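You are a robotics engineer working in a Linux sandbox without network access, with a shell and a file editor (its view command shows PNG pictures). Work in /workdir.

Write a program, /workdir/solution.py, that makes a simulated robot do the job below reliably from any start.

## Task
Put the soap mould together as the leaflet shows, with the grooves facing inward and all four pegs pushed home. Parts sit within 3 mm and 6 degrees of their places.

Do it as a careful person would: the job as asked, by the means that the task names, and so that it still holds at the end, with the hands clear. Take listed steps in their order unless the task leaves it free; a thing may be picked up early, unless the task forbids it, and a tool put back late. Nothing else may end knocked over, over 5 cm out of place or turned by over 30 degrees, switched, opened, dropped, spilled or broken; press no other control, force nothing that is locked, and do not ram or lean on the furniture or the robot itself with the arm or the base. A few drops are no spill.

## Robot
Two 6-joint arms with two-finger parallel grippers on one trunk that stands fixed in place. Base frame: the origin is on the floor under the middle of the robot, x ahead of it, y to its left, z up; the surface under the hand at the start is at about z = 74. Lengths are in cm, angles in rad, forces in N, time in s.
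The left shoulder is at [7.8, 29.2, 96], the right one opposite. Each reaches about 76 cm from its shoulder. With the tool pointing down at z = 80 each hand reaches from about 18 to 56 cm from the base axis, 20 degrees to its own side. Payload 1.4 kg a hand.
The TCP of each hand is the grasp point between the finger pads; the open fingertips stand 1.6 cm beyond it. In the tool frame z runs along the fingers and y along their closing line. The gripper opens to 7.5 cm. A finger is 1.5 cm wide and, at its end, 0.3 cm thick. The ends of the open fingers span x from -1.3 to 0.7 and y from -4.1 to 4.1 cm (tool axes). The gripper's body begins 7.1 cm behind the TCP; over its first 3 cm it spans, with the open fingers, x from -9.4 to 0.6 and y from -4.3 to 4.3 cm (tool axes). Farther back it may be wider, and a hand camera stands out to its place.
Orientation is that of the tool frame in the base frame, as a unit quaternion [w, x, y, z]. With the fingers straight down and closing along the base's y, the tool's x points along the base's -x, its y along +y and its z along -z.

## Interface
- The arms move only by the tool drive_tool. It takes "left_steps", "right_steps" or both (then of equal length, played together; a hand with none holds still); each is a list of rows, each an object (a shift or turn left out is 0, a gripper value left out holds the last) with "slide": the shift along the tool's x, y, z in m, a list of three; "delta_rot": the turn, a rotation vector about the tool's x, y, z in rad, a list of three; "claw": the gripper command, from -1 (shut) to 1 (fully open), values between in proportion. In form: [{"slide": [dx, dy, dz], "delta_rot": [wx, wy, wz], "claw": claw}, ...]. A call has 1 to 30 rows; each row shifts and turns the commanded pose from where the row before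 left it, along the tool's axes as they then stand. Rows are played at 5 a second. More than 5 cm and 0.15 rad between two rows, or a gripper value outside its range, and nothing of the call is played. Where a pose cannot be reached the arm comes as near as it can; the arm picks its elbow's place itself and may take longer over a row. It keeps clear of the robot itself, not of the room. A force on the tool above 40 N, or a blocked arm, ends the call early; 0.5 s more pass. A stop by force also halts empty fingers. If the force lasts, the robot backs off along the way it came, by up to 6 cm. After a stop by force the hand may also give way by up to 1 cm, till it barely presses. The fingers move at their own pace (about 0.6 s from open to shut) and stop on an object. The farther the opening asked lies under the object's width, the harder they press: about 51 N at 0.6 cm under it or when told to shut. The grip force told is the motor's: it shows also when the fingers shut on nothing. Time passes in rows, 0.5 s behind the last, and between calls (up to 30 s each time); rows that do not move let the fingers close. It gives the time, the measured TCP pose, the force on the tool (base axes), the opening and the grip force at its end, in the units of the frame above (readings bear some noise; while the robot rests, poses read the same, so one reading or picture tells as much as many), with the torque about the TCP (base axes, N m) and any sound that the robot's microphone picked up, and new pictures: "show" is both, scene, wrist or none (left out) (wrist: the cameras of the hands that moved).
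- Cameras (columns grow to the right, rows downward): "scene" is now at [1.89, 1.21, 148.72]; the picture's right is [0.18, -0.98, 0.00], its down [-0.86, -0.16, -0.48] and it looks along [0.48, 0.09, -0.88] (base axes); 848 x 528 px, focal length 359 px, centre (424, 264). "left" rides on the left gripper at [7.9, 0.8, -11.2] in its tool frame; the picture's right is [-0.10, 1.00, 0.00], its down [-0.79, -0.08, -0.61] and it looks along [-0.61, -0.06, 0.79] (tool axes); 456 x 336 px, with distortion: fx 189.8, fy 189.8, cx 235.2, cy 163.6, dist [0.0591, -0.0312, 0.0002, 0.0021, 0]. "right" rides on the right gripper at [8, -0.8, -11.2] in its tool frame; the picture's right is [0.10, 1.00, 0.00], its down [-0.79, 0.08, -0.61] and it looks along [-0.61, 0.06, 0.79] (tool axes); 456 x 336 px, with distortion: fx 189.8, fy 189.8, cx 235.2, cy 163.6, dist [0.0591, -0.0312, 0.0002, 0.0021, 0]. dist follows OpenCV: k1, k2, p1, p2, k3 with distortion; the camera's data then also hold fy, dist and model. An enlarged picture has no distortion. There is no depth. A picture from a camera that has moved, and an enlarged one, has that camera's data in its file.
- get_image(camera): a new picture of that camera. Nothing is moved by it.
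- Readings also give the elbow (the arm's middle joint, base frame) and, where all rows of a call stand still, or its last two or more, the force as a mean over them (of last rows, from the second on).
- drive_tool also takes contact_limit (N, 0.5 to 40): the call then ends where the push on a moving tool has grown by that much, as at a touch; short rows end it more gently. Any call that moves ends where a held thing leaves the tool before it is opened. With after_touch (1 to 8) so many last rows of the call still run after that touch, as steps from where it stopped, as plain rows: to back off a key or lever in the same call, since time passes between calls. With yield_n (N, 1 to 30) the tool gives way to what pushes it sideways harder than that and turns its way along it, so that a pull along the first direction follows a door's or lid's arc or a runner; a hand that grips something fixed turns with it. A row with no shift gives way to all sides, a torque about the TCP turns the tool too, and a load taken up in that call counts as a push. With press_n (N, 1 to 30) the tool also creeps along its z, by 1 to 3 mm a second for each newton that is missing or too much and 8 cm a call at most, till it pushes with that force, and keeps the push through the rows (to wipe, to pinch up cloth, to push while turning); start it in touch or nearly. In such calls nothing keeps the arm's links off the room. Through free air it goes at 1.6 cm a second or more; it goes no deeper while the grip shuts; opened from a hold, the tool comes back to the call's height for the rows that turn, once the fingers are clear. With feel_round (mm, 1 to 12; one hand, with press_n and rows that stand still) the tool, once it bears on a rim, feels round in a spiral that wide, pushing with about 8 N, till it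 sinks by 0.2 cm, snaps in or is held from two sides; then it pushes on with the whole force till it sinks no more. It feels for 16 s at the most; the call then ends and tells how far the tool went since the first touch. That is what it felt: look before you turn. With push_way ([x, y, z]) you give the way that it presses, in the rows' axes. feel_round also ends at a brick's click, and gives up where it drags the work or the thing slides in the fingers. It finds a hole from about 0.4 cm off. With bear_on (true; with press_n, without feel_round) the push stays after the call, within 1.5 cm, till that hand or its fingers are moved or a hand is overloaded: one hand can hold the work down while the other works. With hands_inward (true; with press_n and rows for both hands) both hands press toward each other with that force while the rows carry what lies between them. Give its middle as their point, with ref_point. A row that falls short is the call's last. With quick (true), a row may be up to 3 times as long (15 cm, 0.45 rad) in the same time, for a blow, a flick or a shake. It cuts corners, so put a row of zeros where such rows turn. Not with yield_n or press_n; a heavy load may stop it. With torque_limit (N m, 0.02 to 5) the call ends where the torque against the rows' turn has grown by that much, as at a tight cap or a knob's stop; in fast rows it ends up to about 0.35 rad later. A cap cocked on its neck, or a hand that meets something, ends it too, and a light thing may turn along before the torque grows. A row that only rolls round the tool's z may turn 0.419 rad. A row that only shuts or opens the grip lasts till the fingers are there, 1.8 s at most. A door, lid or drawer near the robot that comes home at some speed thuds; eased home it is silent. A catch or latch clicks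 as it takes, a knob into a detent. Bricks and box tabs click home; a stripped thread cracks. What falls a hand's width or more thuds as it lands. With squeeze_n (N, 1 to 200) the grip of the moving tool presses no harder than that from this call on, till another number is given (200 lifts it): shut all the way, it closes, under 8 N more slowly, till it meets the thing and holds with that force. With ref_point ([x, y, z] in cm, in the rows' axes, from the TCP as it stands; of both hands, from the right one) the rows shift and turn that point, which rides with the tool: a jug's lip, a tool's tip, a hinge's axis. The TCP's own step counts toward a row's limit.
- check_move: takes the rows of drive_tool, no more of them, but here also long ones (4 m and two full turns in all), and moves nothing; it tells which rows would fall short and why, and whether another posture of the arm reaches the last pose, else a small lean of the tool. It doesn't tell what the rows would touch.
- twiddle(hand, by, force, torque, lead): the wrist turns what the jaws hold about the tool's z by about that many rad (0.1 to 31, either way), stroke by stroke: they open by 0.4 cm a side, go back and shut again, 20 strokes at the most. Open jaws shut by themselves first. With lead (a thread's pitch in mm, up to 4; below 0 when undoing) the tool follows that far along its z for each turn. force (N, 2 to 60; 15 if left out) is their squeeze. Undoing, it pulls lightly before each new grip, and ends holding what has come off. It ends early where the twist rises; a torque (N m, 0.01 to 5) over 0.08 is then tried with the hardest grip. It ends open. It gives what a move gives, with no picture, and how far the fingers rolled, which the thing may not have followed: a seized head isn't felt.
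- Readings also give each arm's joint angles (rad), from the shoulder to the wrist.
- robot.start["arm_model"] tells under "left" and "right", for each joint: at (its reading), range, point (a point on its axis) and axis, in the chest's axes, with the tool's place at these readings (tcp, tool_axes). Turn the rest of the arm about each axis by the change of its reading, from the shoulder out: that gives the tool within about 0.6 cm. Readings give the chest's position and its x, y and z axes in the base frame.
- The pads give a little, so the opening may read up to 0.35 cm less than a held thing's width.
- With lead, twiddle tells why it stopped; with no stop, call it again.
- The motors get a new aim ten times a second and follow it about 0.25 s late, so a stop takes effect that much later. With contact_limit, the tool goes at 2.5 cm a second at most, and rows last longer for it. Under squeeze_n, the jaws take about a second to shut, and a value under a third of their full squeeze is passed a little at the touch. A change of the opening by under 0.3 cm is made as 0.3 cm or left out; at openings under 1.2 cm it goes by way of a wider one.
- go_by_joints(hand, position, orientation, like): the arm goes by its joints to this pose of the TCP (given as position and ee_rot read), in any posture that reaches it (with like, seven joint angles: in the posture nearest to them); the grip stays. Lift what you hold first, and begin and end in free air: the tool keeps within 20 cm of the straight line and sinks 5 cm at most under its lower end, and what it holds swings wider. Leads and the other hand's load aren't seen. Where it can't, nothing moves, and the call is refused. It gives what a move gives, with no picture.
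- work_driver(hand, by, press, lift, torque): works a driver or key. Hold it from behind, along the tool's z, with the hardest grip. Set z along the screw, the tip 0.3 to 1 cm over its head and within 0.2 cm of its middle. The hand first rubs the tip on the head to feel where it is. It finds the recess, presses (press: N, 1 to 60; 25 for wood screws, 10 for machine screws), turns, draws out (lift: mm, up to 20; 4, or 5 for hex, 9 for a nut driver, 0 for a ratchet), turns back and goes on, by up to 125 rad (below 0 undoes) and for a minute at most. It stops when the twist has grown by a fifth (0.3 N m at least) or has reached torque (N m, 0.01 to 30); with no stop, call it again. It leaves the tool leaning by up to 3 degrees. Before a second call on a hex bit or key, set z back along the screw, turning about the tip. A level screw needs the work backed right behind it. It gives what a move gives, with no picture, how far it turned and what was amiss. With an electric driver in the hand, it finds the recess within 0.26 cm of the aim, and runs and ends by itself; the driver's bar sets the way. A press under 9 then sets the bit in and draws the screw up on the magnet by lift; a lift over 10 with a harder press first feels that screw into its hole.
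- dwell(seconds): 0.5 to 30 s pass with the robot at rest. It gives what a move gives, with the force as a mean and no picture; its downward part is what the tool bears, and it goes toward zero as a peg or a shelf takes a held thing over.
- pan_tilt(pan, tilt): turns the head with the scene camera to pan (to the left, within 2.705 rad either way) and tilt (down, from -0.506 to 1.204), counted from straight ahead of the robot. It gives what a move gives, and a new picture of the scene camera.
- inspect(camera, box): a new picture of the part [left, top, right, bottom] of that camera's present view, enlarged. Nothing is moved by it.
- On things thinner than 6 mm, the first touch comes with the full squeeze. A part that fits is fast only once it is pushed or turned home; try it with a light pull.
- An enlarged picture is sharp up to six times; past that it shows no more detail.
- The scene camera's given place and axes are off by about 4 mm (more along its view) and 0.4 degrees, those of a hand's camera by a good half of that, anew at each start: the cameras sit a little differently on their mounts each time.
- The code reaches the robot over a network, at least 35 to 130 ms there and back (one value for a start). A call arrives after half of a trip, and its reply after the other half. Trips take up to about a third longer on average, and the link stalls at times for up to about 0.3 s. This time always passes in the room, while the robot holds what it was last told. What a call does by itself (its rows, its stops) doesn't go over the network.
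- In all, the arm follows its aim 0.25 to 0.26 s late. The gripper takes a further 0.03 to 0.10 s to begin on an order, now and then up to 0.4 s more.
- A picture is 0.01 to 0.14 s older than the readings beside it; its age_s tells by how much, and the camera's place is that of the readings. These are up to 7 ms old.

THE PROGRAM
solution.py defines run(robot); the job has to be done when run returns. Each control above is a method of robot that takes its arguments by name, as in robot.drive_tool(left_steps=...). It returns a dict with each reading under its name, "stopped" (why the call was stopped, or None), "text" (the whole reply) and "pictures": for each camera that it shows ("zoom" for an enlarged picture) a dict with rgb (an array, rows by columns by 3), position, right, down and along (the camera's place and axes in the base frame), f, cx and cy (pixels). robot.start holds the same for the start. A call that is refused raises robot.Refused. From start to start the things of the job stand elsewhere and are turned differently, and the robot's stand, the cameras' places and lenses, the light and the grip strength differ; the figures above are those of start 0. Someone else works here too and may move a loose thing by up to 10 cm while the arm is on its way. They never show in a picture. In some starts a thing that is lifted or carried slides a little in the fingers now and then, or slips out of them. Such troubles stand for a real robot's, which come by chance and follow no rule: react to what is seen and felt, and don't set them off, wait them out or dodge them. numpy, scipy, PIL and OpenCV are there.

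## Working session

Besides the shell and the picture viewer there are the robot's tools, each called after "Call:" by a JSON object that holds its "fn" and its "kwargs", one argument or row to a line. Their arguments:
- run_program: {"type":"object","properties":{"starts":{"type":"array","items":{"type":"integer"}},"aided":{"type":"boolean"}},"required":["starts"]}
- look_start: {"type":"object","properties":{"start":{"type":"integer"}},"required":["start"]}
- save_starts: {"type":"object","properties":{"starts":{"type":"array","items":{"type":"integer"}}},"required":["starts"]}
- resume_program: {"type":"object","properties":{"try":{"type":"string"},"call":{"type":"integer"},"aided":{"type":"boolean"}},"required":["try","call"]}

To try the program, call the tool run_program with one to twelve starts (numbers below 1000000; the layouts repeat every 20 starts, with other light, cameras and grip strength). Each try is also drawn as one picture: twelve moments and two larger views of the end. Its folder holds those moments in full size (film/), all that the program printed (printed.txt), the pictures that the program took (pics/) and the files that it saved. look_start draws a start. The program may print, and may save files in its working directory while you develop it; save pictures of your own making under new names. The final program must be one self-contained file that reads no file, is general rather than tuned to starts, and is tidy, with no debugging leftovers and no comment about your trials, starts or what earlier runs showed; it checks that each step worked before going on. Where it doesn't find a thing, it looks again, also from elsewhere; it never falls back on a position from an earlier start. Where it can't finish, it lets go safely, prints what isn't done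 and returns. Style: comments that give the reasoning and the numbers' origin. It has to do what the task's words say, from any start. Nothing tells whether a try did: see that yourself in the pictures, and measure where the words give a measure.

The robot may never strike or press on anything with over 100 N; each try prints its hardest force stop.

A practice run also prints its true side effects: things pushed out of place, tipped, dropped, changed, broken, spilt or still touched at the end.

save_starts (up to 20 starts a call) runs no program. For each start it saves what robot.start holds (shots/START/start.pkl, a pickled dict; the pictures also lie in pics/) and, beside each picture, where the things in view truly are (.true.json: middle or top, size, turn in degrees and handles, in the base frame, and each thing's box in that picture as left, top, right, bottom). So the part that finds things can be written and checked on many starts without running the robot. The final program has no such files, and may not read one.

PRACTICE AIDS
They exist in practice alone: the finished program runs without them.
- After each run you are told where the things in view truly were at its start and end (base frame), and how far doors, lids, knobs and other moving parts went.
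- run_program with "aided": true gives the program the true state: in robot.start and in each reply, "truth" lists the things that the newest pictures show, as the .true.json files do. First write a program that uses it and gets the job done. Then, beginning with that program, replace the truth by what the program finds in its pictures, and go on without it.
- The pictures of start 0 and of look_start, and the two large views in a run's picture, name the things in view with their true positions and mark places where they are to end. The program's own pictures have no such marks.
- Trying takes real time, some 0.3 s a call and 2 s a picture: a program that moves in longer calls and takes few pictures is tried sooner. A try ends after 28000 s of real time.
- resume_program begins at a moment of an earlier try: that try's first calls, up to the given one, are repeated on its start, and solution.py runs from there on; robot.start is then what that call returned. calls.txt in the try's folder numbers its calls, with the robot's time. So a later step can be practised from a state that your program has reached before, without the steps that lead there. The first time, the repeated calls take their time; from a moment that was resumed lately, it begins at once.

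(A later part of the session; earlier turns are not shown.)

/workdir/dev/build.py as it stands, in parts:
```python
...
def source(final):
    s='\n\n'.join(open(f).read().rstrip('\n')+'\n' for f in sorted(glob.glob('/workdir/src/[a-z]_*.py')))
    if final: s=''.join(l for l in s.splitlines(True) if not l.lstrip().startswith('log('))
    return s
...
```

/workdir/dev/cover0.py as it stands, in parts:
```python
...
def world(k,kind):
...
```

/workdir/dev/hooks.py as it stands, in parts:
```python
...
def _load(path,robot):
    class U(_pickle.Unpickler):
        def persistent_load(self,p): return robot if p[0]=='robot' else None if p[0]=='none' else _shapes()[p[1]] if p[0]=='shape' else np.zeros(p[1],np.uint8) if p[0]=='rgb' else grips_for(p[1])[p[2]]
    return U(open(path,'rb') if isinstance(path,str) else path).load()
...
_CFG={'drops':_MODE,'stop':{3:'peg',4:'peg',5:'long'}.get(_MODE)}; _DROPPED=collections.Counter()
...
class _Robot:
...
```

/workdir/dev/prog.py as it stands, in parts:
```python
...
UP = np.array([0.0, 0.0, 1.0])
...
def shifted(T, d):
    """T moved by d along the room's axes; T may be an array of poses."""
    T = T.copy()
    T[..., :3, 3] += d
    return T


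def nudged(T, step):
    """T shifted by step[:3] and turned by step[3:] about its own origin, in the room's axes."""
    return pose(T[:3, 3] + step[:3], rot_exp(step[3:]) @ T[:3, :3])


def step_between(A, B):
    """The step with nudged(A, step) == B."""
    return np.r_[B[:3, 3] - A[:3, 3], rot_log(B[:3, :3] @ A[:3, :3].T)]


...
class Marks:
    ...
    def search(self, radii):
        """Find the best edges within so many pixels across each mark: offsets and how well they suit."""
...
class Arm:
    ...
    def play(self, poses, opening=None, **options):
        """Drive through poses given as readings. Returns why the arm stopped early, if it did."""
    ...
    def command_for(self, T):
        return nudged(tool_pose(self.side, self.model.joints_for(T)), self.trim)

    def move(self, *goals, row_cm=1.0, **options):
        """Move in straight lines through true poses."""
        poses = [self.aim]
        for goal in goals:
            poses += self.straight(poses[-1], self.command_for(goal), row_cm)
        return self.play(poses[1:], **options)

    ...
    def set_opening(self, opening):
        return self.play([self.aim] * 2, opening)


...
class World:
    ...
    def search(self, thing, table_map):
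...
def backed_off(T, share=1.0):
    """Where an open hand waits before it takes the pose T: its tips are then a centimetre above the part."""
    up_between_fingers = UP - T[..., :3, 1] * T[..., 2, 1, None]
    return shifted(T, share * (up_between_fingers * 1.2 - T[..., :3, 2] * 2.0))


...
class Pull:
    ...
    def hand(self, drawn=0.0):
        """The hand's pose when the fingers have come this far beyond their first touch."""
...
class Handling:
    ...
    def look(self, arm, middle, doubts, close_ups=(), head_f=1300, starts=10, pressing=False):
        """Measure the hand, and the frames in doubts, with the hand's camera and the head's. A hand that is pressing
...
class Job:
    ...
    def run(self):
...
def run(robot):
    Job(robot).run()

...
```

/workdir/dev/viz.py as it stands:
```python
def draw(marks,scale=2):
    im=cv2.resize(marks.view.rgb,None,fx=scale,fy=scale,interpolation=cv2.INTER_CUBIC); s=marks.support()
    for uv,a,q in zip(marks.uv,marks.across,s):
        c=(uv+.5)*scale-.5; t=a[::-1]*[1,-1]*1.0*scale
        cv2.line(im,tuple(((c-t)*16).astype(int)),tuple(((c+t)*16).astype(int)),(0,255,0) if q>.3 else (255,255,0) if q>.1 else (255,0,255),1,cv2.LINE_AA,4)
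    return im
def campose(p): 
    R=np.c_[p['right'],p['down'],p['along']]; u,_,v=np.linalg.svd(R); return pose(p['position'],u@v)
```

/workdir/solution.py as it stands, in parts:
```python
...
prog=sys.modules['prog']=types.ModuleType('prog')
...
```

```bash
cd /workdir && sed -n "456,475p;527,560p" runs/043_start6021/log.txt | cut -c1-190; cat dev/replay.py | head -50; ls runs/043_start6021 | head -30
```

```text
1379 stage -0.33 try 0 short 0.19 [-0.25  0.01 -0.41 |-0.1 -0.3  0.1] [-0.40 -3.00 4.80]
1385    move r 1 gap 0.43 by [0.00 -0.04 -0.12] lag [ 0.18  0.14  0.24 | 0.1 -0.2 -0.2] F [-2, -3, -2] 
1388    move r 2 open 2.9 gap 2.92 by [-0.18 -0.14 -0.24] lag [ 0.12  0.15  0.16 | 0.1 -0.3 -0.1] F [1, 1, 1] 
1390    move r 4 gap 2.92 by [-1.15 -0.03 2.76] lag [ 0.03  0.01 -0.19 |-0.3  0.5  0.3] F [0, 0, 0] 
1392    look 125 r un 4 sup 0.30 0.43 low 0.10 hand [ 0.01 -0.09  0.37 |-0.2 -0.2 -0.2] base [ 0.22 -0.21  0.00 |-0.0  0.0 -0.1] 0.63
1392 let go short divider 1 [-0.01 -0.01  0.00 | 0.3 -0.0 -0.1]
1392 STATE 574 open ['short divider at (-7, 0)'] 3
1392 HOP short divider 2 right at 1, heading 0, pitch 20 -> short divider at (2, 0) 4.30 1
1398    move r 24 open 2.9 gap 2.92 by [-0.14 -51.80 3.89] lag [-0.12  0.12  0.07 |-0.2  0.3 -0.4] F [2, 0, 0] 
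1400    look 126 r un 58 sup 0.61 0.61 low 0.48 hand [ 0.01  0.18 -0.03 |-0.0 -0.2  0.0] short rack [ 0.00  0.20  0.00 |-0.0 -0.0 -0.1] 0.48
1401    move r 2 gap 2.92 by [0.15 -0.16 -4.90] lag [-0.20  0.06  0.11 |-0.2  0.1 -0.2] F [-1, 1, 2] 
1403    look 127 r un 5 sup 0.52 0.61 low 0.46 hand [-0.08 -0.00 -0.06 |-0.1 -0.1 -0.2] short rack [ 0.00  0.02  0.00 |-0.0 -0.0  0.0] 0.46
1405    move r 4 gap 2.92 by [0.82 0.04 -3.27] lag [-0.04  0.02  0.18 |-0.0  0.1  0.2] F [-2, 1, 0] 
1407    look 128 r un 3 sup 0.49 0.60 low 0.46 hand [ 0.04 -0.12  0.02 | 0.1  0.1  0.2] short rack [ 0.00 -0.01  0.00 |-0.0 -0.0  0.0] 0.46
1409    move r 2 open 0.0 gap 0.40 by [0.04 -0.02 -0.18] lag [-0.03  0.02  0.20 |-0.0  0.1  0.2] F [0, 0, 0] 
1412    move r 4 gap 0.40 by [0.00 -0.04 2.08] lag [ 0.07 -0.04  0.04 |-0.0  0.3 -0.0] F [2, 0, 0] 
1420    move r 24 gap 0.40 by [-0.29 46.95 8.78] lag [-0.02  0.05  0.05 | 0.1  0.1  0.3] F [-1, -1, 0] 
1425    look 129 r un 54 sup 0.35 0.52 0.38 0.24 low 0.02 hand [ 0.06  0.01 -0.13 |-0.3 -0.0 -0.1] grasp [ 0.09  0.04 -0.43 |-0.1 -1.0  0.1] 0.40
1430    move r 3 gap 0.40 by [0.36 -0.13 -3.99] lag [-0.04 -0.07  0.04 | 0.2 -0.3  0.2] F [1, 1, 0] 
1434    look 130 r un 4 sup 0.32 0.45 0.30 0.24 low 0.02 hand [-0.01  0.02  0.01 |-0.1 -0.0 -0.0] grasp [-0.00 -0.02  0.03 |-0.0 -0.0 -0.1] 0.36
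1682 TROUBLE the short divider 2 does not go into its seat 
1682 STATE 675 open ['short divider at (-7, 0)'] 3
1695    move r 36 gap 0.40 by [-25.03 -65.36 12.64] lag [ 0.16 -0.06  0.18 |-0.4  0.2 -0.1] F [0, -1, 0] 
1708 examined end board 1 0.54 375 0.15 [-0.00 -0.12  0.11 | 0.8  0.3 -0.1]
1708 examined end board 2 0.54 377 0.06 [ 0.01  0.01  0.03 | 0.2 -0.2 -0.1]
1708 examined side board 1 0.32 541 0.15 [ 0.00 -0.05  0.01 | 0.2  0.0  0.3]
1708 examined side board 2 0.47 920 0.18 [-0.02 -0.15 -0.00 | 0.6  0.0  0.0]
1708 examined peg 1 0.29 28 0.15 [-0.04 -0.02  0.13 | 0.4 -1.5 -0.0]
1708 examined peg 2 0.44 35 -0.08 [ 0.01  0.00 -0.09 | 0.0  0.2 -0.0]
1708 examined peg 3 0.35 30 0.22 [-0.01 -0.01  0.21 | 0.2 -0.3 -0.0]
1708 examined peg 4 0.29 35 0.08 [ 0.01  0.00  0.08 |-0.1  0.2  0.0]
1709 examined long divider 1 0.42 1156 0.27 [-0.06  0.01  0.19 |-0.4  0.4 -0.1]
1709 examined long divider 2 0.42 1160 1.44 [-0.09 -0.10  0.79 |-0.9  3.0  0.7]
1709 examined short divider 1 0.49 374 0.18 [ 0.01 -0.04  0.15 | 0.2 -0.2 -0.0]
1709 STATE 687 open ['short divider at (-7, 0)'] 3
1709 HOP short divider 2 right at 1, heading 0, pitch 20 -> short divider at (2, 0) 5.21 1
1724    move r 35 gap 0.40 by [24.78 65.28 -9.01] lag [-0.17  0.03  0.03 |-0.2  0.4  0.4] F [-2, -4, -1] 
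1728    look 145 r un 211 sup 0.44 0.48 0.41 0.42 low 0.15 hand [ 0.03 -0.11  0.27 | 0.5  0.6 -0.2] grasp [-0.07  0.02  0.09 |-0.1 -0.1  0.0] 0.40
1731    move r 2 gap 0.40 by [-0.03 0.09 -3.30] lag [-0.04  0.01 -0.06 |-0.1  0.2  0.3] F [-2, -3, 0] 
1735    look 146 r un 4 sup 0.40 0.41 0.33 0.42 low 0.18 hand [-0.04 -0.09  0.07 | 0.2 -0.3  0.2] grasp [ 0.02  0.00  0.05 | 0.0  0.1  0.0] 0.41
1738    move r 2 gap 0.40 by [-0.01 0.09 -0.53] lag [ 0.04  0.08  0.08 |-0.0 -0.1 -0.1] F [-1, -3, 0] 
1743    look 147 r un 1 sup 0.38 0.45 0.33 0.41 low 0.18 hand [-0.09 -0.03 -0.01 | 0.0  0.0  0.1] grasp [ 0.01 -0.02  0.05 |-0.1  0.1 -0.1] 0.43
1747    move r 3 gap 0.40 by [-0.13 -0.03 -0.88] lag [ 0.18  0.05  0.05 |-0.0 -0.2 -0.2] F [0, 1, 0] 
1752    look 148 r un 1 sup 0.35 0.40 0.31 0.42 low 0.19 hand [-0.12 -0.02  0.09 |-0.0  0.5 -0.2] grasp [ 0.02  0.00  0.02 | 0.1  0.0 -0.0] 0.43
1752 stage 4.45 try 0 short 4.33 [-0.22 -0.04  0.25 | 0.2  0.4  0.2] [0.20 0.90 0.00]
1762    move r 3 gap 0.40 by [-0.33 0.01 -0.84] lag [ 0.29  0.08  0.12 |-0.2 -0.1 -0.1] F [0, -1, 0] 
1766    look 149 r un 1 sup 0.34 0.43 0.30 0.42 low 0.21 hand [ 0.11 -0.08 -0.17 |-0.0 -0.0  0.1] grasp [ 0.01  0.03 -0.04 |-0.1  0.2 -0.1] 0.43
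1766 stage 3.59 try 0 short 3.75 [-0.12  0.02 -0.11 | 0.0  0.2 -0.2] [0.20 -0.60 0.30]
1774    move r 4 gap 0.40 by [-0.13 -0.05 -1.15] lag [ 0.11  0.06  0.22 |-0.3 -0.1  0.3] F [-3, -2, 4] 
1774 stage 2.73 try 0 short 2.82 [-0.09  0.02 -0.05 | 0.2 -0.1 -0.4] [-2.60 -1.70 3.70]
1778    move r 4 gap 0.40 by [-0.11 -0.05 -1.08] lag [ 0.10 -0.01  0.93 |-0.3 -0.4  0.2] F [-1, 1, 14] 
1783    look 150 r un 1 sup 0.30 0.39 0.34 0.42 low 0.20 hand [-0.14  0.12 -0.33 | 0.9  0.2 -0.8] grasp [ 0.02  0.00  0.00 |-0.5  0.2  0.2] 0.39
1783 stage 1.88 try 0 short 3.01 [-0.48  0.04 -1.03 | 0.6  0.1 -0.7] [-0.90 0.60 14.00]
1792    move r 3 gap 0.40 by [-0.15 -0.09 0.19] lag [ 0.15  0.15  0.01 |-0.5 -0.3  0.3] F [0, -3, 1] 
# replay.py RUN N... : redo looks offline with the present source
import sys,types,pickle,io,glob,os,time
sys.path.insert(0,'/workdir/dev'); import build
prog=sys.modules['prog']=types.ModuleType('prog'); os.chdir('/workdir/tmp')
exec(compile(build.source(False)+'\n'+open('/workdir/dev/viz.py').read().split('def campose')[0]+open('/workdir/dev/hooks.py').read(),'prog','exec'),prog.__dict__)
from prog import *
np.set_printoptions(precision=2,suppress=True,linewidth=170)
class R:
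    def inspect(s,**k): return {'pictures':{'zoom':s.pics.pop(0)}}
def state(run,n):
    r=R(); f=open(f'/workdir/runs/{run}/pre{int(n):03d}.pkl','rb'); S=prog._load(f,r)
    r.pics=[{**p,'rgb':cv2.imdecode(p['rgb'],1)} for p in pickle.load(f)]; return S
if __name__=='__main__':
    for n in sys.argv[2:]:
        h,arm,middle,doubts,a,k=state(sys.argv[1],n); t0=time.time()
        first=next(iter(doubts),None)
        if first in h.world.stands: doubts={first:doubts[first],**h.world.play_in(first)}
        before={d:d.local for d in doubts}
        try:
            fit=h.look(arm,middle,doubts,*a,**k)
            for d in doubts: print(d.name,prog._f(own_step(before[d],d.local)),np.round(fit.support(d if d in fit.parts else arm.load),2))
        except Trouble as e: print(e)
        print(f'{time.time()-t0:.1f}s')
calls.txt
film
film.png
log.txt
look001.jpg
look002.jpg
look003.jpg
look004.jpg
look005.jpg
look006.jpg
look007.jpg
look008.jpg
look009.jpg
look010.jpg
look011.jpg
look012.jpg
look013.jpg
look014.jpg
look015.jpg
look016.jpg
look017.jpg
look018.jpg
look019.jpg
look020.jpg
look021.jpg
look022.jpg
look023.jpg
look024.jpg
look025.jpg
look026.jpg
```

```bash
cd /workdir && sed -n "556,576p" runs/043_start6021/calls.txt | cut -c1-330; cat dev/build.py; ls runs/043_start6021/*.pkl | grep state | head -40 | tr '\n' ' '
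```

```text
556 487.9 s drive_tool
557 488.0 s inspect
558 488.1 s inspect
559 488.1 s inspect
560 488.1 s inspect
561 490.9 s drive_tool
562 492.2 s drive_tool
563 493.6 s drive_tool
564 494.9 s drive_tool
565 495.9 s drive_tool
566 496.0 s inspect
567 496.0 s inspect
568 496.1 s inspect
569 496.1 s inspect
570 498.1 s drive_tool
571 499.2 s drive_tool
572 500.6 s drive_tool
573 500.7 s inspect
574 500.7 s inspect
575 506.9 s drive_tool
576 506.9 s inspect
import glob,re,sys
def source(final):
    s='\n\n'.join(open(f).read().rstrip('\n')+'\n' for f in sorted(glob.glob('/workdir/src/[a-z]_*.py')))
    if final: s=''.join(l for l in s.splitlines(True) if not l.lstrip().startswith('log('))
    return s
if __name__=='__main__':
    a=sys.argv[1:]+[None,None]
    if a[0]=='final': open('/workdir/solution.py','w').write(source(True))
    else:
        # usage: build.py [state file|-] [stop at kind]; the program text is embedded so that later edits do not affect queued tries
        text=source(False)+'\n'+open('/workdir/dev/viz.py').read().split('def campose')[0]+open('/workdir/dev/hooks.py').read()
        open('/workdir/dev/prog.py','w').write(text)
        open('/workdir/solution.py','w').write("import sys,types\nprog=sys.modules['prog']=types.ModuleType('prog')\nexec(compile(%r,'/workdir/dev/prog.py','exec'),prog.__dict__)\ndef run(robot): prog.dev_run(robot,%r,%r)\n"%(text,None if a[0]=='-' else a[0],a[1]))
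runs/043_start6021/state_0.pkl runs/043_start6021/state_1068.pkl runs/043_start6021/state_107.pkl runs/043_start6021/state_1080.pkl runs/043_start6021/state_1110.pkl runs/043_start6021/state_1121.pkl runs/043_start6021/state_1143.pkl runs/043_start6021/state_1154.pkl runs/043_start6021/state_1233.pkl runs/043_start6021/state_1245.pkl runs/043_start6021/state_1275.pkl runs/043_start6021/state_13.pkl runs/043_start6021/state_136.pkl runs/043_start6021/state_1360.pkl runs/043_start6021/state_1372.pkl runs/043_start6021/state_1441.pkl runs/043_start6021/state_1453.pkl runs/043_start6021/state_1483.pkl runs/043_start6021/state_1494.pkl runs/043_start6021/state_1573.pkl runs/043_start6021/state_1585.pkl runs/043_start6021/state_174.pkl runs/043_start6021/state_18.pkl runs/043_start6021/state_212.pkl runs/043_start6021/state_224.pkl runs/043_start6021/state_274.pkl runs/043_start6021/state_319.pkl runs/043_start6021/state_364.pkl runs/043_start6021/state_407.pkl runs/043_start6021/state_418.pkl runs/043_start6021/state_465.pkl runs/043_start6021/state_512.pkl runs/043_start6021/state_524.pkl runs/043_start6021/state_54.pkl runs/043_start6021/state_574.pkl runs/043_start6021/state_675.pkl runs/043_start6021/state_687.pkl runs/043_start6021/state_756.pkl runs/043_start6021/state_768.pkl runs/043_start6021/state_798.pkl 
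```

```bash
cd /workdir && cat dev/hooks.py
```

```text
# dev only: logging, picture saving and state saving, wrapped round the program's classes
import time as _time, pickle as _pickle, traceback as _tb, os as _os
_T0=_time.time(); _LOG=open('log.txt','w'); _N=[0]; _CALLS=[0]; _STOP=[None]; _PICS=[]
def _f(x):
    if isinstance(x,Fit): return _save(x)
    if isinstance(x,np.ndarray):
        if x.shape==(6,): return '['+' '.join(f'{v:5.2f}' for v in x[:3])+' |'+' '.join(f'{v:4.1f}' for v in x[3:]/DEG)+']'
        return '['+' '.join(f'{v:.2f}' for v in x.ravel())+']'
    if isinstance(x,(float,np.floating)): return f'{x:.2f}'
    return str(x)
class _Stop(BaseException): pass
class _P(_pickle.Pickler):
    def persistent_id(self,o):
        if isinstance(o,_Robot): return ('robot',)
        if isinstance(o,TableMap) or isinstance(o,tuple) and len(o)==4 and isinstance(o[0],np.ndarray) and o[0].ndim==3: return ('none',)
        if isinstance(o,Shape): return ('shape',next(k for k,v in _shapes().items() if v is o))
        if isinstance(o,np.ndarray) and o.ndim==3 and o.dtype==np.uint8: return ('rgb',o.shape)
def _shapes(): return {**SHAPES,**FINGERS,'palm':PALM,'w':WRIST,'f':FOREARM_LINK,'u':UPPER_LINK}
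def _load(path,robot):
    class U(_pickle.Unpickler):
        def persistent_load(self,p): return robot if p[0]=='robot' else None if p[0]=='none' else _shapes()[p[1]] if p[0]=='shape' else np.zeros(p[1],np.uint8) if p[0]=='rgb' else grips_for(p[1])[p[2]]
    return U(open(path,'rb') if isinstance(path,str) else path).load()
_STRAY=[None]
def log(*a):
    if isinstance(a[0],str) and a[0]=='stray': _STRAY[0]=a[1:]; return
    if len(a)==1 and isinstance(a[0],Job):
        _P(open(f'state_{_CALLS[0]}.pkl','wb')).dump(a[0]); a=('STATE',_CALLS[0],'open',[s.name for s in a[0].open_seats()][:1],len(a[0].open_seats()))
        print(f'{_time.time()-_T0:4.0f}',*map(_f,a),file=_LOG,flush=True)
        if _os.path.exists('/workdir/STOP') or _STOP[0] and a[3] and a[3][0].startswith(_STOP[0]): raise _Stop
        return
    print(f'{_time.time()-_T0:4.0f}',*map(_f,a),file=_LOG,flush=True)
def _save(fit):
    _N[0]+=1
    ims=[draw(m,1) for m in fit.marks]; H=max(i.shape[0] for i in ims); left=np.zeros((max(H,338*len(ims[:-1])),460,3),np.uint8)
    for j,i in enumerate(ims[:-1]): left[338*j:338*j+i.shape[0],:i.shape[1]]=i[:,:460]
    right=np.zeros((left.shape[0],852,3),np.uint8); right[:ims[-1].shape[0],:ims[-1].shape[1]]=ims[-1]
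    cv2.imwrite(f'look{_N[0]:03d}.jpg',np.hstack([left,right])[:,:,::-1],[1,85])
    return f'look {_N[0]}'
_look=Handling.look
def _look2(self,arm,middle,doubts,*a,**k):
    before={n:n.local for n in [arm.hand]+list(doubts)}; un=arm.unseen
    f=open(f'pre{_N[0]+1:03d}.pkl','wb'); _P(f).dump((self,arm,middle,doubts,a,k)); _PICS.clear()
    try: fit=_look(self,arm,middle,doubts,*a,**k)
    finally: _pickle.dump([{**p,'rgb':cv2.imencode('.jpg',p['rgb'],[1,95,cv2.IMWRITE_JPEG_SAMPLING_FACTOR,cv2.IMWRITE_JPEG_SAMPLING_FACTOR_444])[1]} for p in _PICS],f); f.close()
    first=next(iter(doubts),None); low=min([(fit.support(p)[0],p.name) for p in fit.parts if fit.support(p)[1]>40],default=(1,''))
    log('  ',fit,f'{arm.side[0]} un {un:.0f} sup',' '.join(f'{m.support().mean() if len(m.uv) else 0:.2f}' for m in fit.marks),f'low {low[0]:.2f}','hand',own_step(before[arm.hand],arm.hand.local),
        *([first.name,own_step(before[first],first.local),f'{fit.support(first if first in fit.parts else arm.load)[0]:.2f}' if first in fit.parts or arm.load else ''] if first else []))
    return fit
Handling.look=_look2
_play=Arm.play
def _play2(self,poses,opening=None,**k):
    r0=self.reading; s=_play(self,poses,opening,**k)
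    log(f'   move {self.side[0]} {len(poses)}',*([f'open {opening:.1f}'] if opening is not None else []),f'gap {self.gap:.2f}','by',step_between(r0,poses[-1])[:3],'lag',step_between(poses[-1],self.reading),'F',self.force.round(0).astype(int).tolist(),s or '')
    return s
Arm.play=_play2
# practice drops at a random moment of a carry. start // 1000: 1 all kinds, 2 no boards, 3 boards only (and stop at the pegs)
_START=int((_os.getcwd().split('start')+['0'])[1]); _MODE=_START//1000%10; _RNG=np.random.default_rng(_START); _ARMED=[None]; _TRUTH=collections.deque(maxlen=6)
_CFG={'drops':_MODE,'stop':{3:'peg',4:'peg',5:'long'}.get(_MODE)}; _DROPPED=collections.Counter()
_take=Handling.take
def _take2(self,hop):
    _take(self,hop); board='board' in hop.part.kind
    p={1:0.22,2:0.3*(not board),3:0.5*board,4:0.8*board,5:0.7*(not board)}.get(_CFG.get('drops'),0)
    _ARMED[0]=(_RNG.uniform(0.12,1) if _MODE<4 else _RNG.uniform(0.2,0.55)) if _RNG.random()<p and not _DROPPED[hop.part.name] else None
Handling.take=_take2
def _play3(self,poses,opening=None,**k):
    if _ARMED[0] and self.load is not None and len(poses)>5:
        n=max(int(_ARMED[0]*len(poses)),1); _ARMED[0]=None; _DROPPED[self.load.name]+=1
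        _play2(self,poses[:n],opening,**k)
        if _MODE>3: _play2(self,self.straight(self.aim,self.aim@pose(R=rot_x(_RNG.choice(BOTH)*_RNG.uniform(12,28)*DEG))))
        log('DROP',self.load.name,n,len(poses),self.load.pose[:3,3],yaw_of(self.load.pose)/DEG)
        _play(self,[self.aim]*2,self.grip.width+1.5); _play(self,[self.aim]*2,0); return 'dropped'
    return _play2(self,poses,opening,**k)
Arm.play=_play3
_search=World.search
def _search2(self,thing,table_map):
    _search(self,thing,table_map)
    if self.levelled and thing in self.parts and self.from_edge.size>1:
          seen={str(t['centre']):t for ts in _TRUTH for t in ts if thing.kind in t['name']}
          known=[apply(o.pose,o.shape.bounds.mean(0)) for o in self.things() if o.kind==thing.kind and o is not thing]
          if seen: log('   truth',*[(t['centre'],t['yaw'],t['tilt']) for t in seen.values() if all(np.linalg.norm(k-t['centre'])>1.3 for k in known)],'mine',apply(thing.pose,thing.shape.bounds.mean(0)))
World.search=_search2
class _Robot:
    def __init__(s,r): s._r=r; s.start=r.start; s.Refused=r.Refused
    def __getattr__(s,n):
        def call(**k):
            _CALLS[0]+=1; r=getattr(s._r,n)(**k)
            if n=='inspect': _PICS.append(dict(r['pictures']['zoom']))
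            if n=='inspect' and k['camera']=='scene' and r.get('truth'):
                _TRUTH.append(r['truth']['things'] if isinstance(r['truth'],dict) and 'things' in r['truth'] else r['truth'])
            for key in r:
                if any(w in key for w in ('sound','heard','microphone')): log('   SOUND',key,r[key])
            return r
        return call
def dev_run(robot,resume,stop=None):
    R=_Robot(robot); _STOP[0]=stop or _CFG.get('stop')
    try:
        if resume:
            job=_load('/workdir/'+resume,R); _CALLS[0]=int(resume.split('_')[-1][:-4])
            _CFG.pop('drops',None)
        else: job=Job(R)
        job.run()
    except _Stop: print('stopped on purpose')
    except Exception: log(_tb.format_exc()); raise
    log('END',_CALLS[0],'peak MB',__import__('resource').getrusage(0).ru_maxrss//1024)
```

```bash
cd /workdir && cat > dev/mk.py <<'EOF'
# mk.py script.py : dev build whose run() is the given script's test(R), executed inside the program's namespace
import sys; sys.path.insert(0,'/workdir/dev'); import build
text=build.source(False)+'\n'+open('/workdir/dev/viz.py').read().split('def campose')[0]+open('/workdir/dev/hooks.py').read()+open(sys.argv[1]).read()
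open('/workdir/dev/prog.py','w').write(text)
open('/workdir/solution.py','w').write("import sys,types\nprog=sys.modules['prog']=types.ModuleType('prog')\nexec(compile(%r,'/workdir/dev/prog.py','exec'),prog.__dict__)\ndef run(robot): prog._CFG.pop('drops',None); prog.test(prog._Robot(robot))\n"%text)
EOF
cat > dev/t1.py <<'EOF'

def tell(R,what):
    r=R.get_image(camera='scene'); t=r['truth']; t=t['things'] if isinstance(t,dict) and 'things' in t else t
    print(what)
    for x in t:
        if any(k in x['name'] for k in ('divider','board','base')) and x['centre'][1]>-5: print('   ',x['name'],x['centre'],x.get('yaw'),x.get('tilt'))
def test(R):
    h,arm,middle,doubts,a,k=_load('/workdir/runs/043_start6021/pre124.pkl',R)
    tell(R,'pressed')
    h.look(arm,middle,doubts,*a,**k)
    seat=[s for s in h.world.steps[4]][-1]
    arm.move(shifted(arm.hand.pose, UP*-0.05)); tell(R,'eased')
    arm.set_opening(arm.grip.opening); tell(R,'opened')
    arm.load=None
    arm.move(backed_off(arm.hand.pose)); tell(R,'backed')
EOF
python dev/mk.py dev/t1.py
```

```text
(no output)
```

Call:
{"fn": "resume_program", "kwargs": {
  "try": "043_start6021",
  "call": 565,
  "aided": true
}}

```text
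start 6021: the program ran to its end; ended at 501 s after 11 calls; force stops 0; side effects: none; picture: runs/044_start6021/film.png
truly, at the start (base frame, cm): soap mould base middle [37.5, 6.3, 74.9], turned -93.0 degrees; mould end board middle [43.4, -14.6, 77.6], turned -97.0 degrees; mould side board middle [40.3, 26.2, 76.5], turned 1.0 degrees; long divider middle [35.1, 36.5, 77.1], turned -7.0 degrees; top batten middle [53.1, 6.2, 74.6], turned -89.0 degrees; mould end board middle [39.4, -22.1, 77.6], turned 90.0 degrees; mould side board middle [40.6, 29.9, 76.5], turned -2.0 degrees; long divider middle [35.6, 40.6, 77.1], turned -7.0 degrees; top batten middle [53.6, 50.7, 74.6], turned -178.0 degrees; short divider middle [36.9, -29.6, 77.1], turned -83.0 degrees; mould peg middle [51.8, -28.5, 78.2], turned -77.0 degrees; short divider middle [37.3, -33.3, 77.1], turned -83.0 degrees; mould peg middle [52.7, -32.1, 78.2], turned -77.0 degrees; short divider middle [37.8, -37.0, 77.1], turned -83.0 degrees; mould peg middle [53.5, -35.7, 78.2], turned -77.0 degrees; short divider middle [38.2, -40.7, 77.1], turned -83.0 degrees
truly, at the end (base frame, cm): soap mould base middle [37.7, 6.4, 74.9], turned -94.0 degrees; mould end board middle [36.9, -6.6, 78.9], turned -94.0 degrees; mould side board middle [45.9, 5.8, 78.3], turned -94.0 degrees; long divider middle [40.3, 6.3, 78.3], turned -94.0 degrees; top batten middle [53.1, 6.2, 74.6], turned -89.0 degrees; mould end board middle [38.5, 19.3, 78.9], turned 86.0 degrees; mould side board middle [29.6, 6.9, 78.5], turned 87.0 degrees; long divider middle [35.7, 6.7, 78.5], turned -91.0 degrees; top batten middle [53.6, 50.7, 74.6], turned -178.0 degrees; short divider middle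 [36.8, -29.1, 77.1], turned -83.0 degrees; mould peg middle [27.6, -6.0, 79.5], turned 101.0 degrees; short divider middle [37.3, -32.8, 77.1], turned -83.0 degrees; mould peg middle [46.2, -7.2, 79.5], turned 37.0 degrees; short divider middle [37.7, -36.5, 77.1], turned -83.0 degrees; mould peg middle [29.2, 19.8, 79.5], turned 76.0 degrees; short divider middle [38.3, 13.8, 78.5], turned -94.0 degrees
pressed
    soap mould base [37.5, 6.3, 74.9] -93.0 0
    mould side board [45.7, 5.8, 78.3] -93.0 0
    long divider [40.1, 6.1, 78.3] -93.0 0
    mould end board [38.3, 19.2, 78.8] 87.0 0
    mould side board [29.4, 6.8, 78.3] 87.0 0
    long divider [35.1, 6.4, 78.3] -93.0 0
    short divider [38.1, 13.7, 78.3] -93.0 0
eased
    soap mould base [37.7, 6.4, 74.9] -94.0 0
    mould side board [45.9, 5.9, 78.3] -94.0 1
    long divider [40.3, 6.3, 78.3] -93.0 1
    mould end board [38.5, 19.3, 78.9] 86.0 1
    mould side board [29.6, 6.9, 78.5] 87.0 1
    long divider [35.7, 6.7, 78.5] -91.0 1
    short divider [38.3, 13.8, 78.5] -94.0 1
opened
    soap mould base [37.7, 6.4, 74.9] -94.0 0
    mould side board [45.9, 5.8, 78.3] -94.0 1
    long divider [40.3, 6.3, 78.3] -94.0 1
    mould end board [38.5, 19.3, 78.9] 86.0 1
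    mould side board [29.6, 6.9, 78.5] 87.0 1
    long divider [35.7, 6.7, 78.5] -91.0 1
    short divider [38.3, 13.8, 78.5] -94.0 1
backed
    soap mould base [37.7, 6.4, 74.9] -94.0 0
    mould side board [45.9, 5.8, 78.3] -94.0 1
    long divider [40.3, 6.3, 78.3] -94.0 1
    mould end board [38.5, 19.3, 78.9] 86.0 1
    mould side board [29.6, 6.9, 78.5] 87.0 1
    long divider [35.7, 6.7, 78.5] -91.0 1
    short divider [38.3, 13.8, 78.5] -94.0 1
```

```bash
cd /workdir && cat > dev/t1.py <<'EOF'

def tell(R,what):
    r=R.get_image(camera='scene'); t=r['truth']; t=t['things'] if isinstance(t,dict) and 'things' in t else t
    print(what, r.get('t'),[(x['centre'],x.get('yaw')) for x in t if any(k in x['name'] for k in ('long divider','base'))])
def test(R):
    h,arm,middle,doubts,a,k=_load('/workdir/runs/043_start6021/pre124.pkl',R)
    tell(R,'pressed')
    h.look(arm,middle,doubts,*a,**k)
    for i in range(4):
        r=R.dwell(seconds=1); print(r['right_position'],r['right_finger_gap'],r['right_ft_force']); tell(R,'dwelt')
    goal=arm.command_for(shifted(arm.hand.pose, UP*-0.05)); print(step_between(arm.aim,goal))
    for T in [nudged(arm.aim,step_between(arm.aim,goal)*s) for s in (.25,.5,.75,1)]:
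        arm.play([T]); print(arm.stance['position'],arm.gap,arm.force); tell(R,'eased')
    arm.set_opening(arm.grip.opening); tell(R,'opened')
EOF
python dev/mk.py dev/t1.py
```

```text
(no output)
```

Call:
{"fn": "resume_program", "kwargs": {
  "try": "043_start6021",
  "call": 565,
  "aided": true
}}

```text
start 6021: the program ran to its end; ended at 508 s after 23 calls; force stops 0; side effects: none; picture: runs/045_start6021/film.png
truly, at the start (base frame, cm): soap mould base middle [37.5, 6.3, 74.9], turned -93.0 degrees; mould end board middle [43.4, -14.6, 77.6], turned -97.0 degrees; mould side board middle [40.3, 26.2, 76.5], turned 1.0 degrees; long divider middle [35.1, 36.5, 77.1], turned -7.0 degrees; top batten middle [53.1, 6.2, 74.6], turned -89.0 degrees; mould end board middle [39.4, -22.1, 77.6], turned 90.0 degrees; mould side board middle [40.6, 29.9, 76.5], turned -2.0 degrees; long divider middle [35.6, 40.6, 77.1], turned -7.0 degrees; top batten middle [53.6, 50.7, 74.6], turned -178.0 degrees; short divider middle [36.9, -29.6, 77.1], turned -83.0 degrees; mould peg middle [51.8, -28.5, 78.2], turned -77.0 degrees; short divider middle [37.3, -33.3, 77.1], turned -83.0 degrees; mould peg middle [52.7, -32.1, 78.2], turned -77.0 degrees; short divider middle [37.8, -37.0, 77.1], turned -83.0 degrees; mould peg middle [53.5, -35.7, 78.2], turned -77.0 degrees; short divider middle [38.2, -40.7, 77.1], turned -83.0 degrees
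truly, at the end (base frame, cm): soap mould base middle [37.7, 6.4, 74.9], turned -94.0 degrees; mould end board middle [36.9, -6.6, 78.9], turned -94.0 degrees; mould side board middle [45.8, 5.8, 78.3], turned -94.0 degrees; long divider middle [40.3, 6.3, 78.3], turned -94.0 degrees; top batten middle [53.1, 6.2, 74.6], turned -89.0 degrees; mould end board middle [38.5, 19.3, 78.9], turned 86.0 degrees; mould side board middle [29.5, 6.9, 78.4], turned 87.0 degrees; long divider middle [35.6, 6.7, 78.5], turned -91.0 degrees; top batten middle [53.6, 50.7, 74.6], turned -178.0 degrees; short divider middle [36.8, -29.1, 77.1], turned -83.0 degrees; short divider middle [37.3, -32.8, 77.1], turned -83.0 degrees; mould peg middle [46.2, -7.2, 79.5], turned 37.0 degrees; short divider middle [37.7, -36.5, 77.1], turned -83.0 degrees; mould peg middle [29.1, 19.8, 79.5], turned 74.0 degrees; short divider middle [38.3, 13.8, 78.4], turned -94.0 degrees; long divider holder middle [35.4, 38.5, 75.0], turned -97.0 degrees
pressed None [([37.5, 6.3, 74.9], -93.0), ([40.1, 6.1, 78.3], -93.0), ([35.1, 6.4, 78.3], -93.0)]
[37.36, 14.59, 80.71] 0.43 [-1.1, -0.1, 1.1]
dwelt None [([37.7, 6.4, 74.9], -94.0), ([40.3, 6.3, 78.3], -94.0), ([35.7, 6.7, 78.5], -91.0), ([35.4, 38.5, 75.0], -97.0)]
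[37.36, 14.59, 80.71] 0.43 [-0.2, 0.1, 0.7]
dwelt None [([37.7, 6.4, 74.9], -94.0), ([40.3, 6.3, 78.3], -93.0), ([35.7, 6.7, 78.5], -91.0), ([35.4, 38.5, 75.0], -97.0)]
[37.35, 14.59, 80.7] 0.43 [-0.8, -0.2, 1.9]
dwelt None [([37.7, 6.4, 74.9], -94.0), ([40.3, 6.3, 78.3], -93.0), ([35.6, 6.7, 78.5], -91.0), ([35.4, 38.5, 75.0], -97.0)]
[37.35, 14.59, 80.7] 0.43 [-1.7, -0.2, 1.6]
dwelt None [([37.7, 6.4, 74.9], -94.0), ([40.3, 6.3, 78.3], -93.0), ([35.6, 6.7, 78.5], -91.0), ([35.4, 38.5, 75.0], -97.0)]
[ 0.04068211 -0.05339687  0.37899665  0.00066276 -0.00510694 -0.0041532 ]
[37.38, 14.58, 80.71] 0.43 [-2.9 -2.6  1.6]
eased None [([37.7, 6.4, 74.9], -94.0), ([40.3, 6.3, 78.3], -93.0), ([35.6, 6.7, 78.5], -91.0), ([35.4, 38.5, 75.0], -97.0)]
[37.38, 14.58, 80.71] 0.43 [-1.5 -1.3  0.6]
eased None [([37.7, 6.4, 74.9], -94.0), ([40.3, 6.3, 78.3], -93.0), ([35.6, 6.7, 78.5], -91.0), ([35.4, 38.5, 75.0], -97.0)]
[37.35, 14.6, 80.75] 0.43 [-0.2  1.2  0.7]
eased None [([37.7, 6.4, 74.9], -94.0), ([40.3, 6.3, 78.3], -93.0), ([35.6, 6.7, 78.5], -91.0), ([35.4, 38.5, 75.0], -97.0)]
[37.4, 14.57, 80.77] 0.43 [-0.2  1.7  0.2]
eased None [([37.7, 6.4, 74.9], -94.0), ([40.3, 6.3, 78.3], -93.0), ([35.6, 6.7, 78.5], -91.0), ([35.4, 38.5, 75.0], -97.0)]
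opened None [([37.7, 6.4, 74.9], -94.0), ([40.3, 6.3, 78.3], -94.0), ([35.6, 6.7, 78.5], -91.0), ([35.4, 38.5, 75.0], -97.0)]
```

```bash
cd /workdir && cat > dev/q.py <<'EOF'
import glob,re,collections
lows=[];n=0
for f in sorted(glob.glob('/workdir/runs/0[34]*/log.txt')):
    L=open(f).read().split('\n'); last=None
    for l in L:
        m=re.search(r'look (\d+) . un .* low ([\d.]+)',l)
        if m: last=m
        if ' let go ' in l and last: lows.append((float(last[2]),f.split('/')[-2],l.split()[3:6],last[1]))
        m=re.search(r'examined (.*? \d) ([\d.]+) (\d+) (-?[\d.]+) (.*)',l)
        if m:
            n+=1
            if float(m[4])>0.33 and '6021' not in f: print(f.split('/')[-2],l[:110])
print(n,len(lows))
for x in sorted(lows)[:25]: print(x)
EOF
python dev/q.py
```

```text
1493 492
(0.1, '043_start6021', ['short', 'divider', '1'], '125')
(0.15, '033_start93', ['side', 'board', '2'], '58')
(0.16, '033_start93', ['batten', '1', '['], '207')
(0.19, '033_start95', ['side', 'board', '2'], '42')
(0.19, '033_start96', ['peg', '4', '['], '59')
(0.19, '043_start6077', ['short', 'divider', '3'], '150')
(0.2, '033_start86', ['batten', '2', '[-0.05'], '216')
(0.2, '033_start90', ['batten', '2', '[-0.05'], '204')
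(0.21, '033_start85', ['peg', '4', '['], '108')
(0.21, '033_start93', ['peg', '1', '['], '92')
(0.21, '034_start4015', ['side', 'board', '1'], '77')
(0.22, '033_start86', ['short', 'divider', '2'], '169')
(0.22, '033_start89', ['batten', '2', '[-0.05'], '203')
(0.22, '033_start91', ['peg', '1', '['], '99')
(0.22, '033_start91', ['short', 'divider', '4'], '141')
(0.22, '043_start6022', ['batten', '2', '['], '275')
(0.22, '043_start6077', ['batten', '1', '['], '202')
(0.23, '033_start88', ['batten', '2', '['], '189')
(0.23, '033_start91', ['peg', '3', '['], '89')
(0.23, '033_start93', ['short', 'divider', '2'], '187')
(0.23, '033_start94', ['peg', '4', '['], '82')
(0.23, '033_start95', ['batten', '1', '['], '176')
(0.23, '033_start96', ['batten', '1', '[-0.08'], '176')
(0.23, '034_start4013', ['side', 'board', '1'], '70')
(0.23, '034_start5019', ['peg', '4', '[-0.04'], '91')
```

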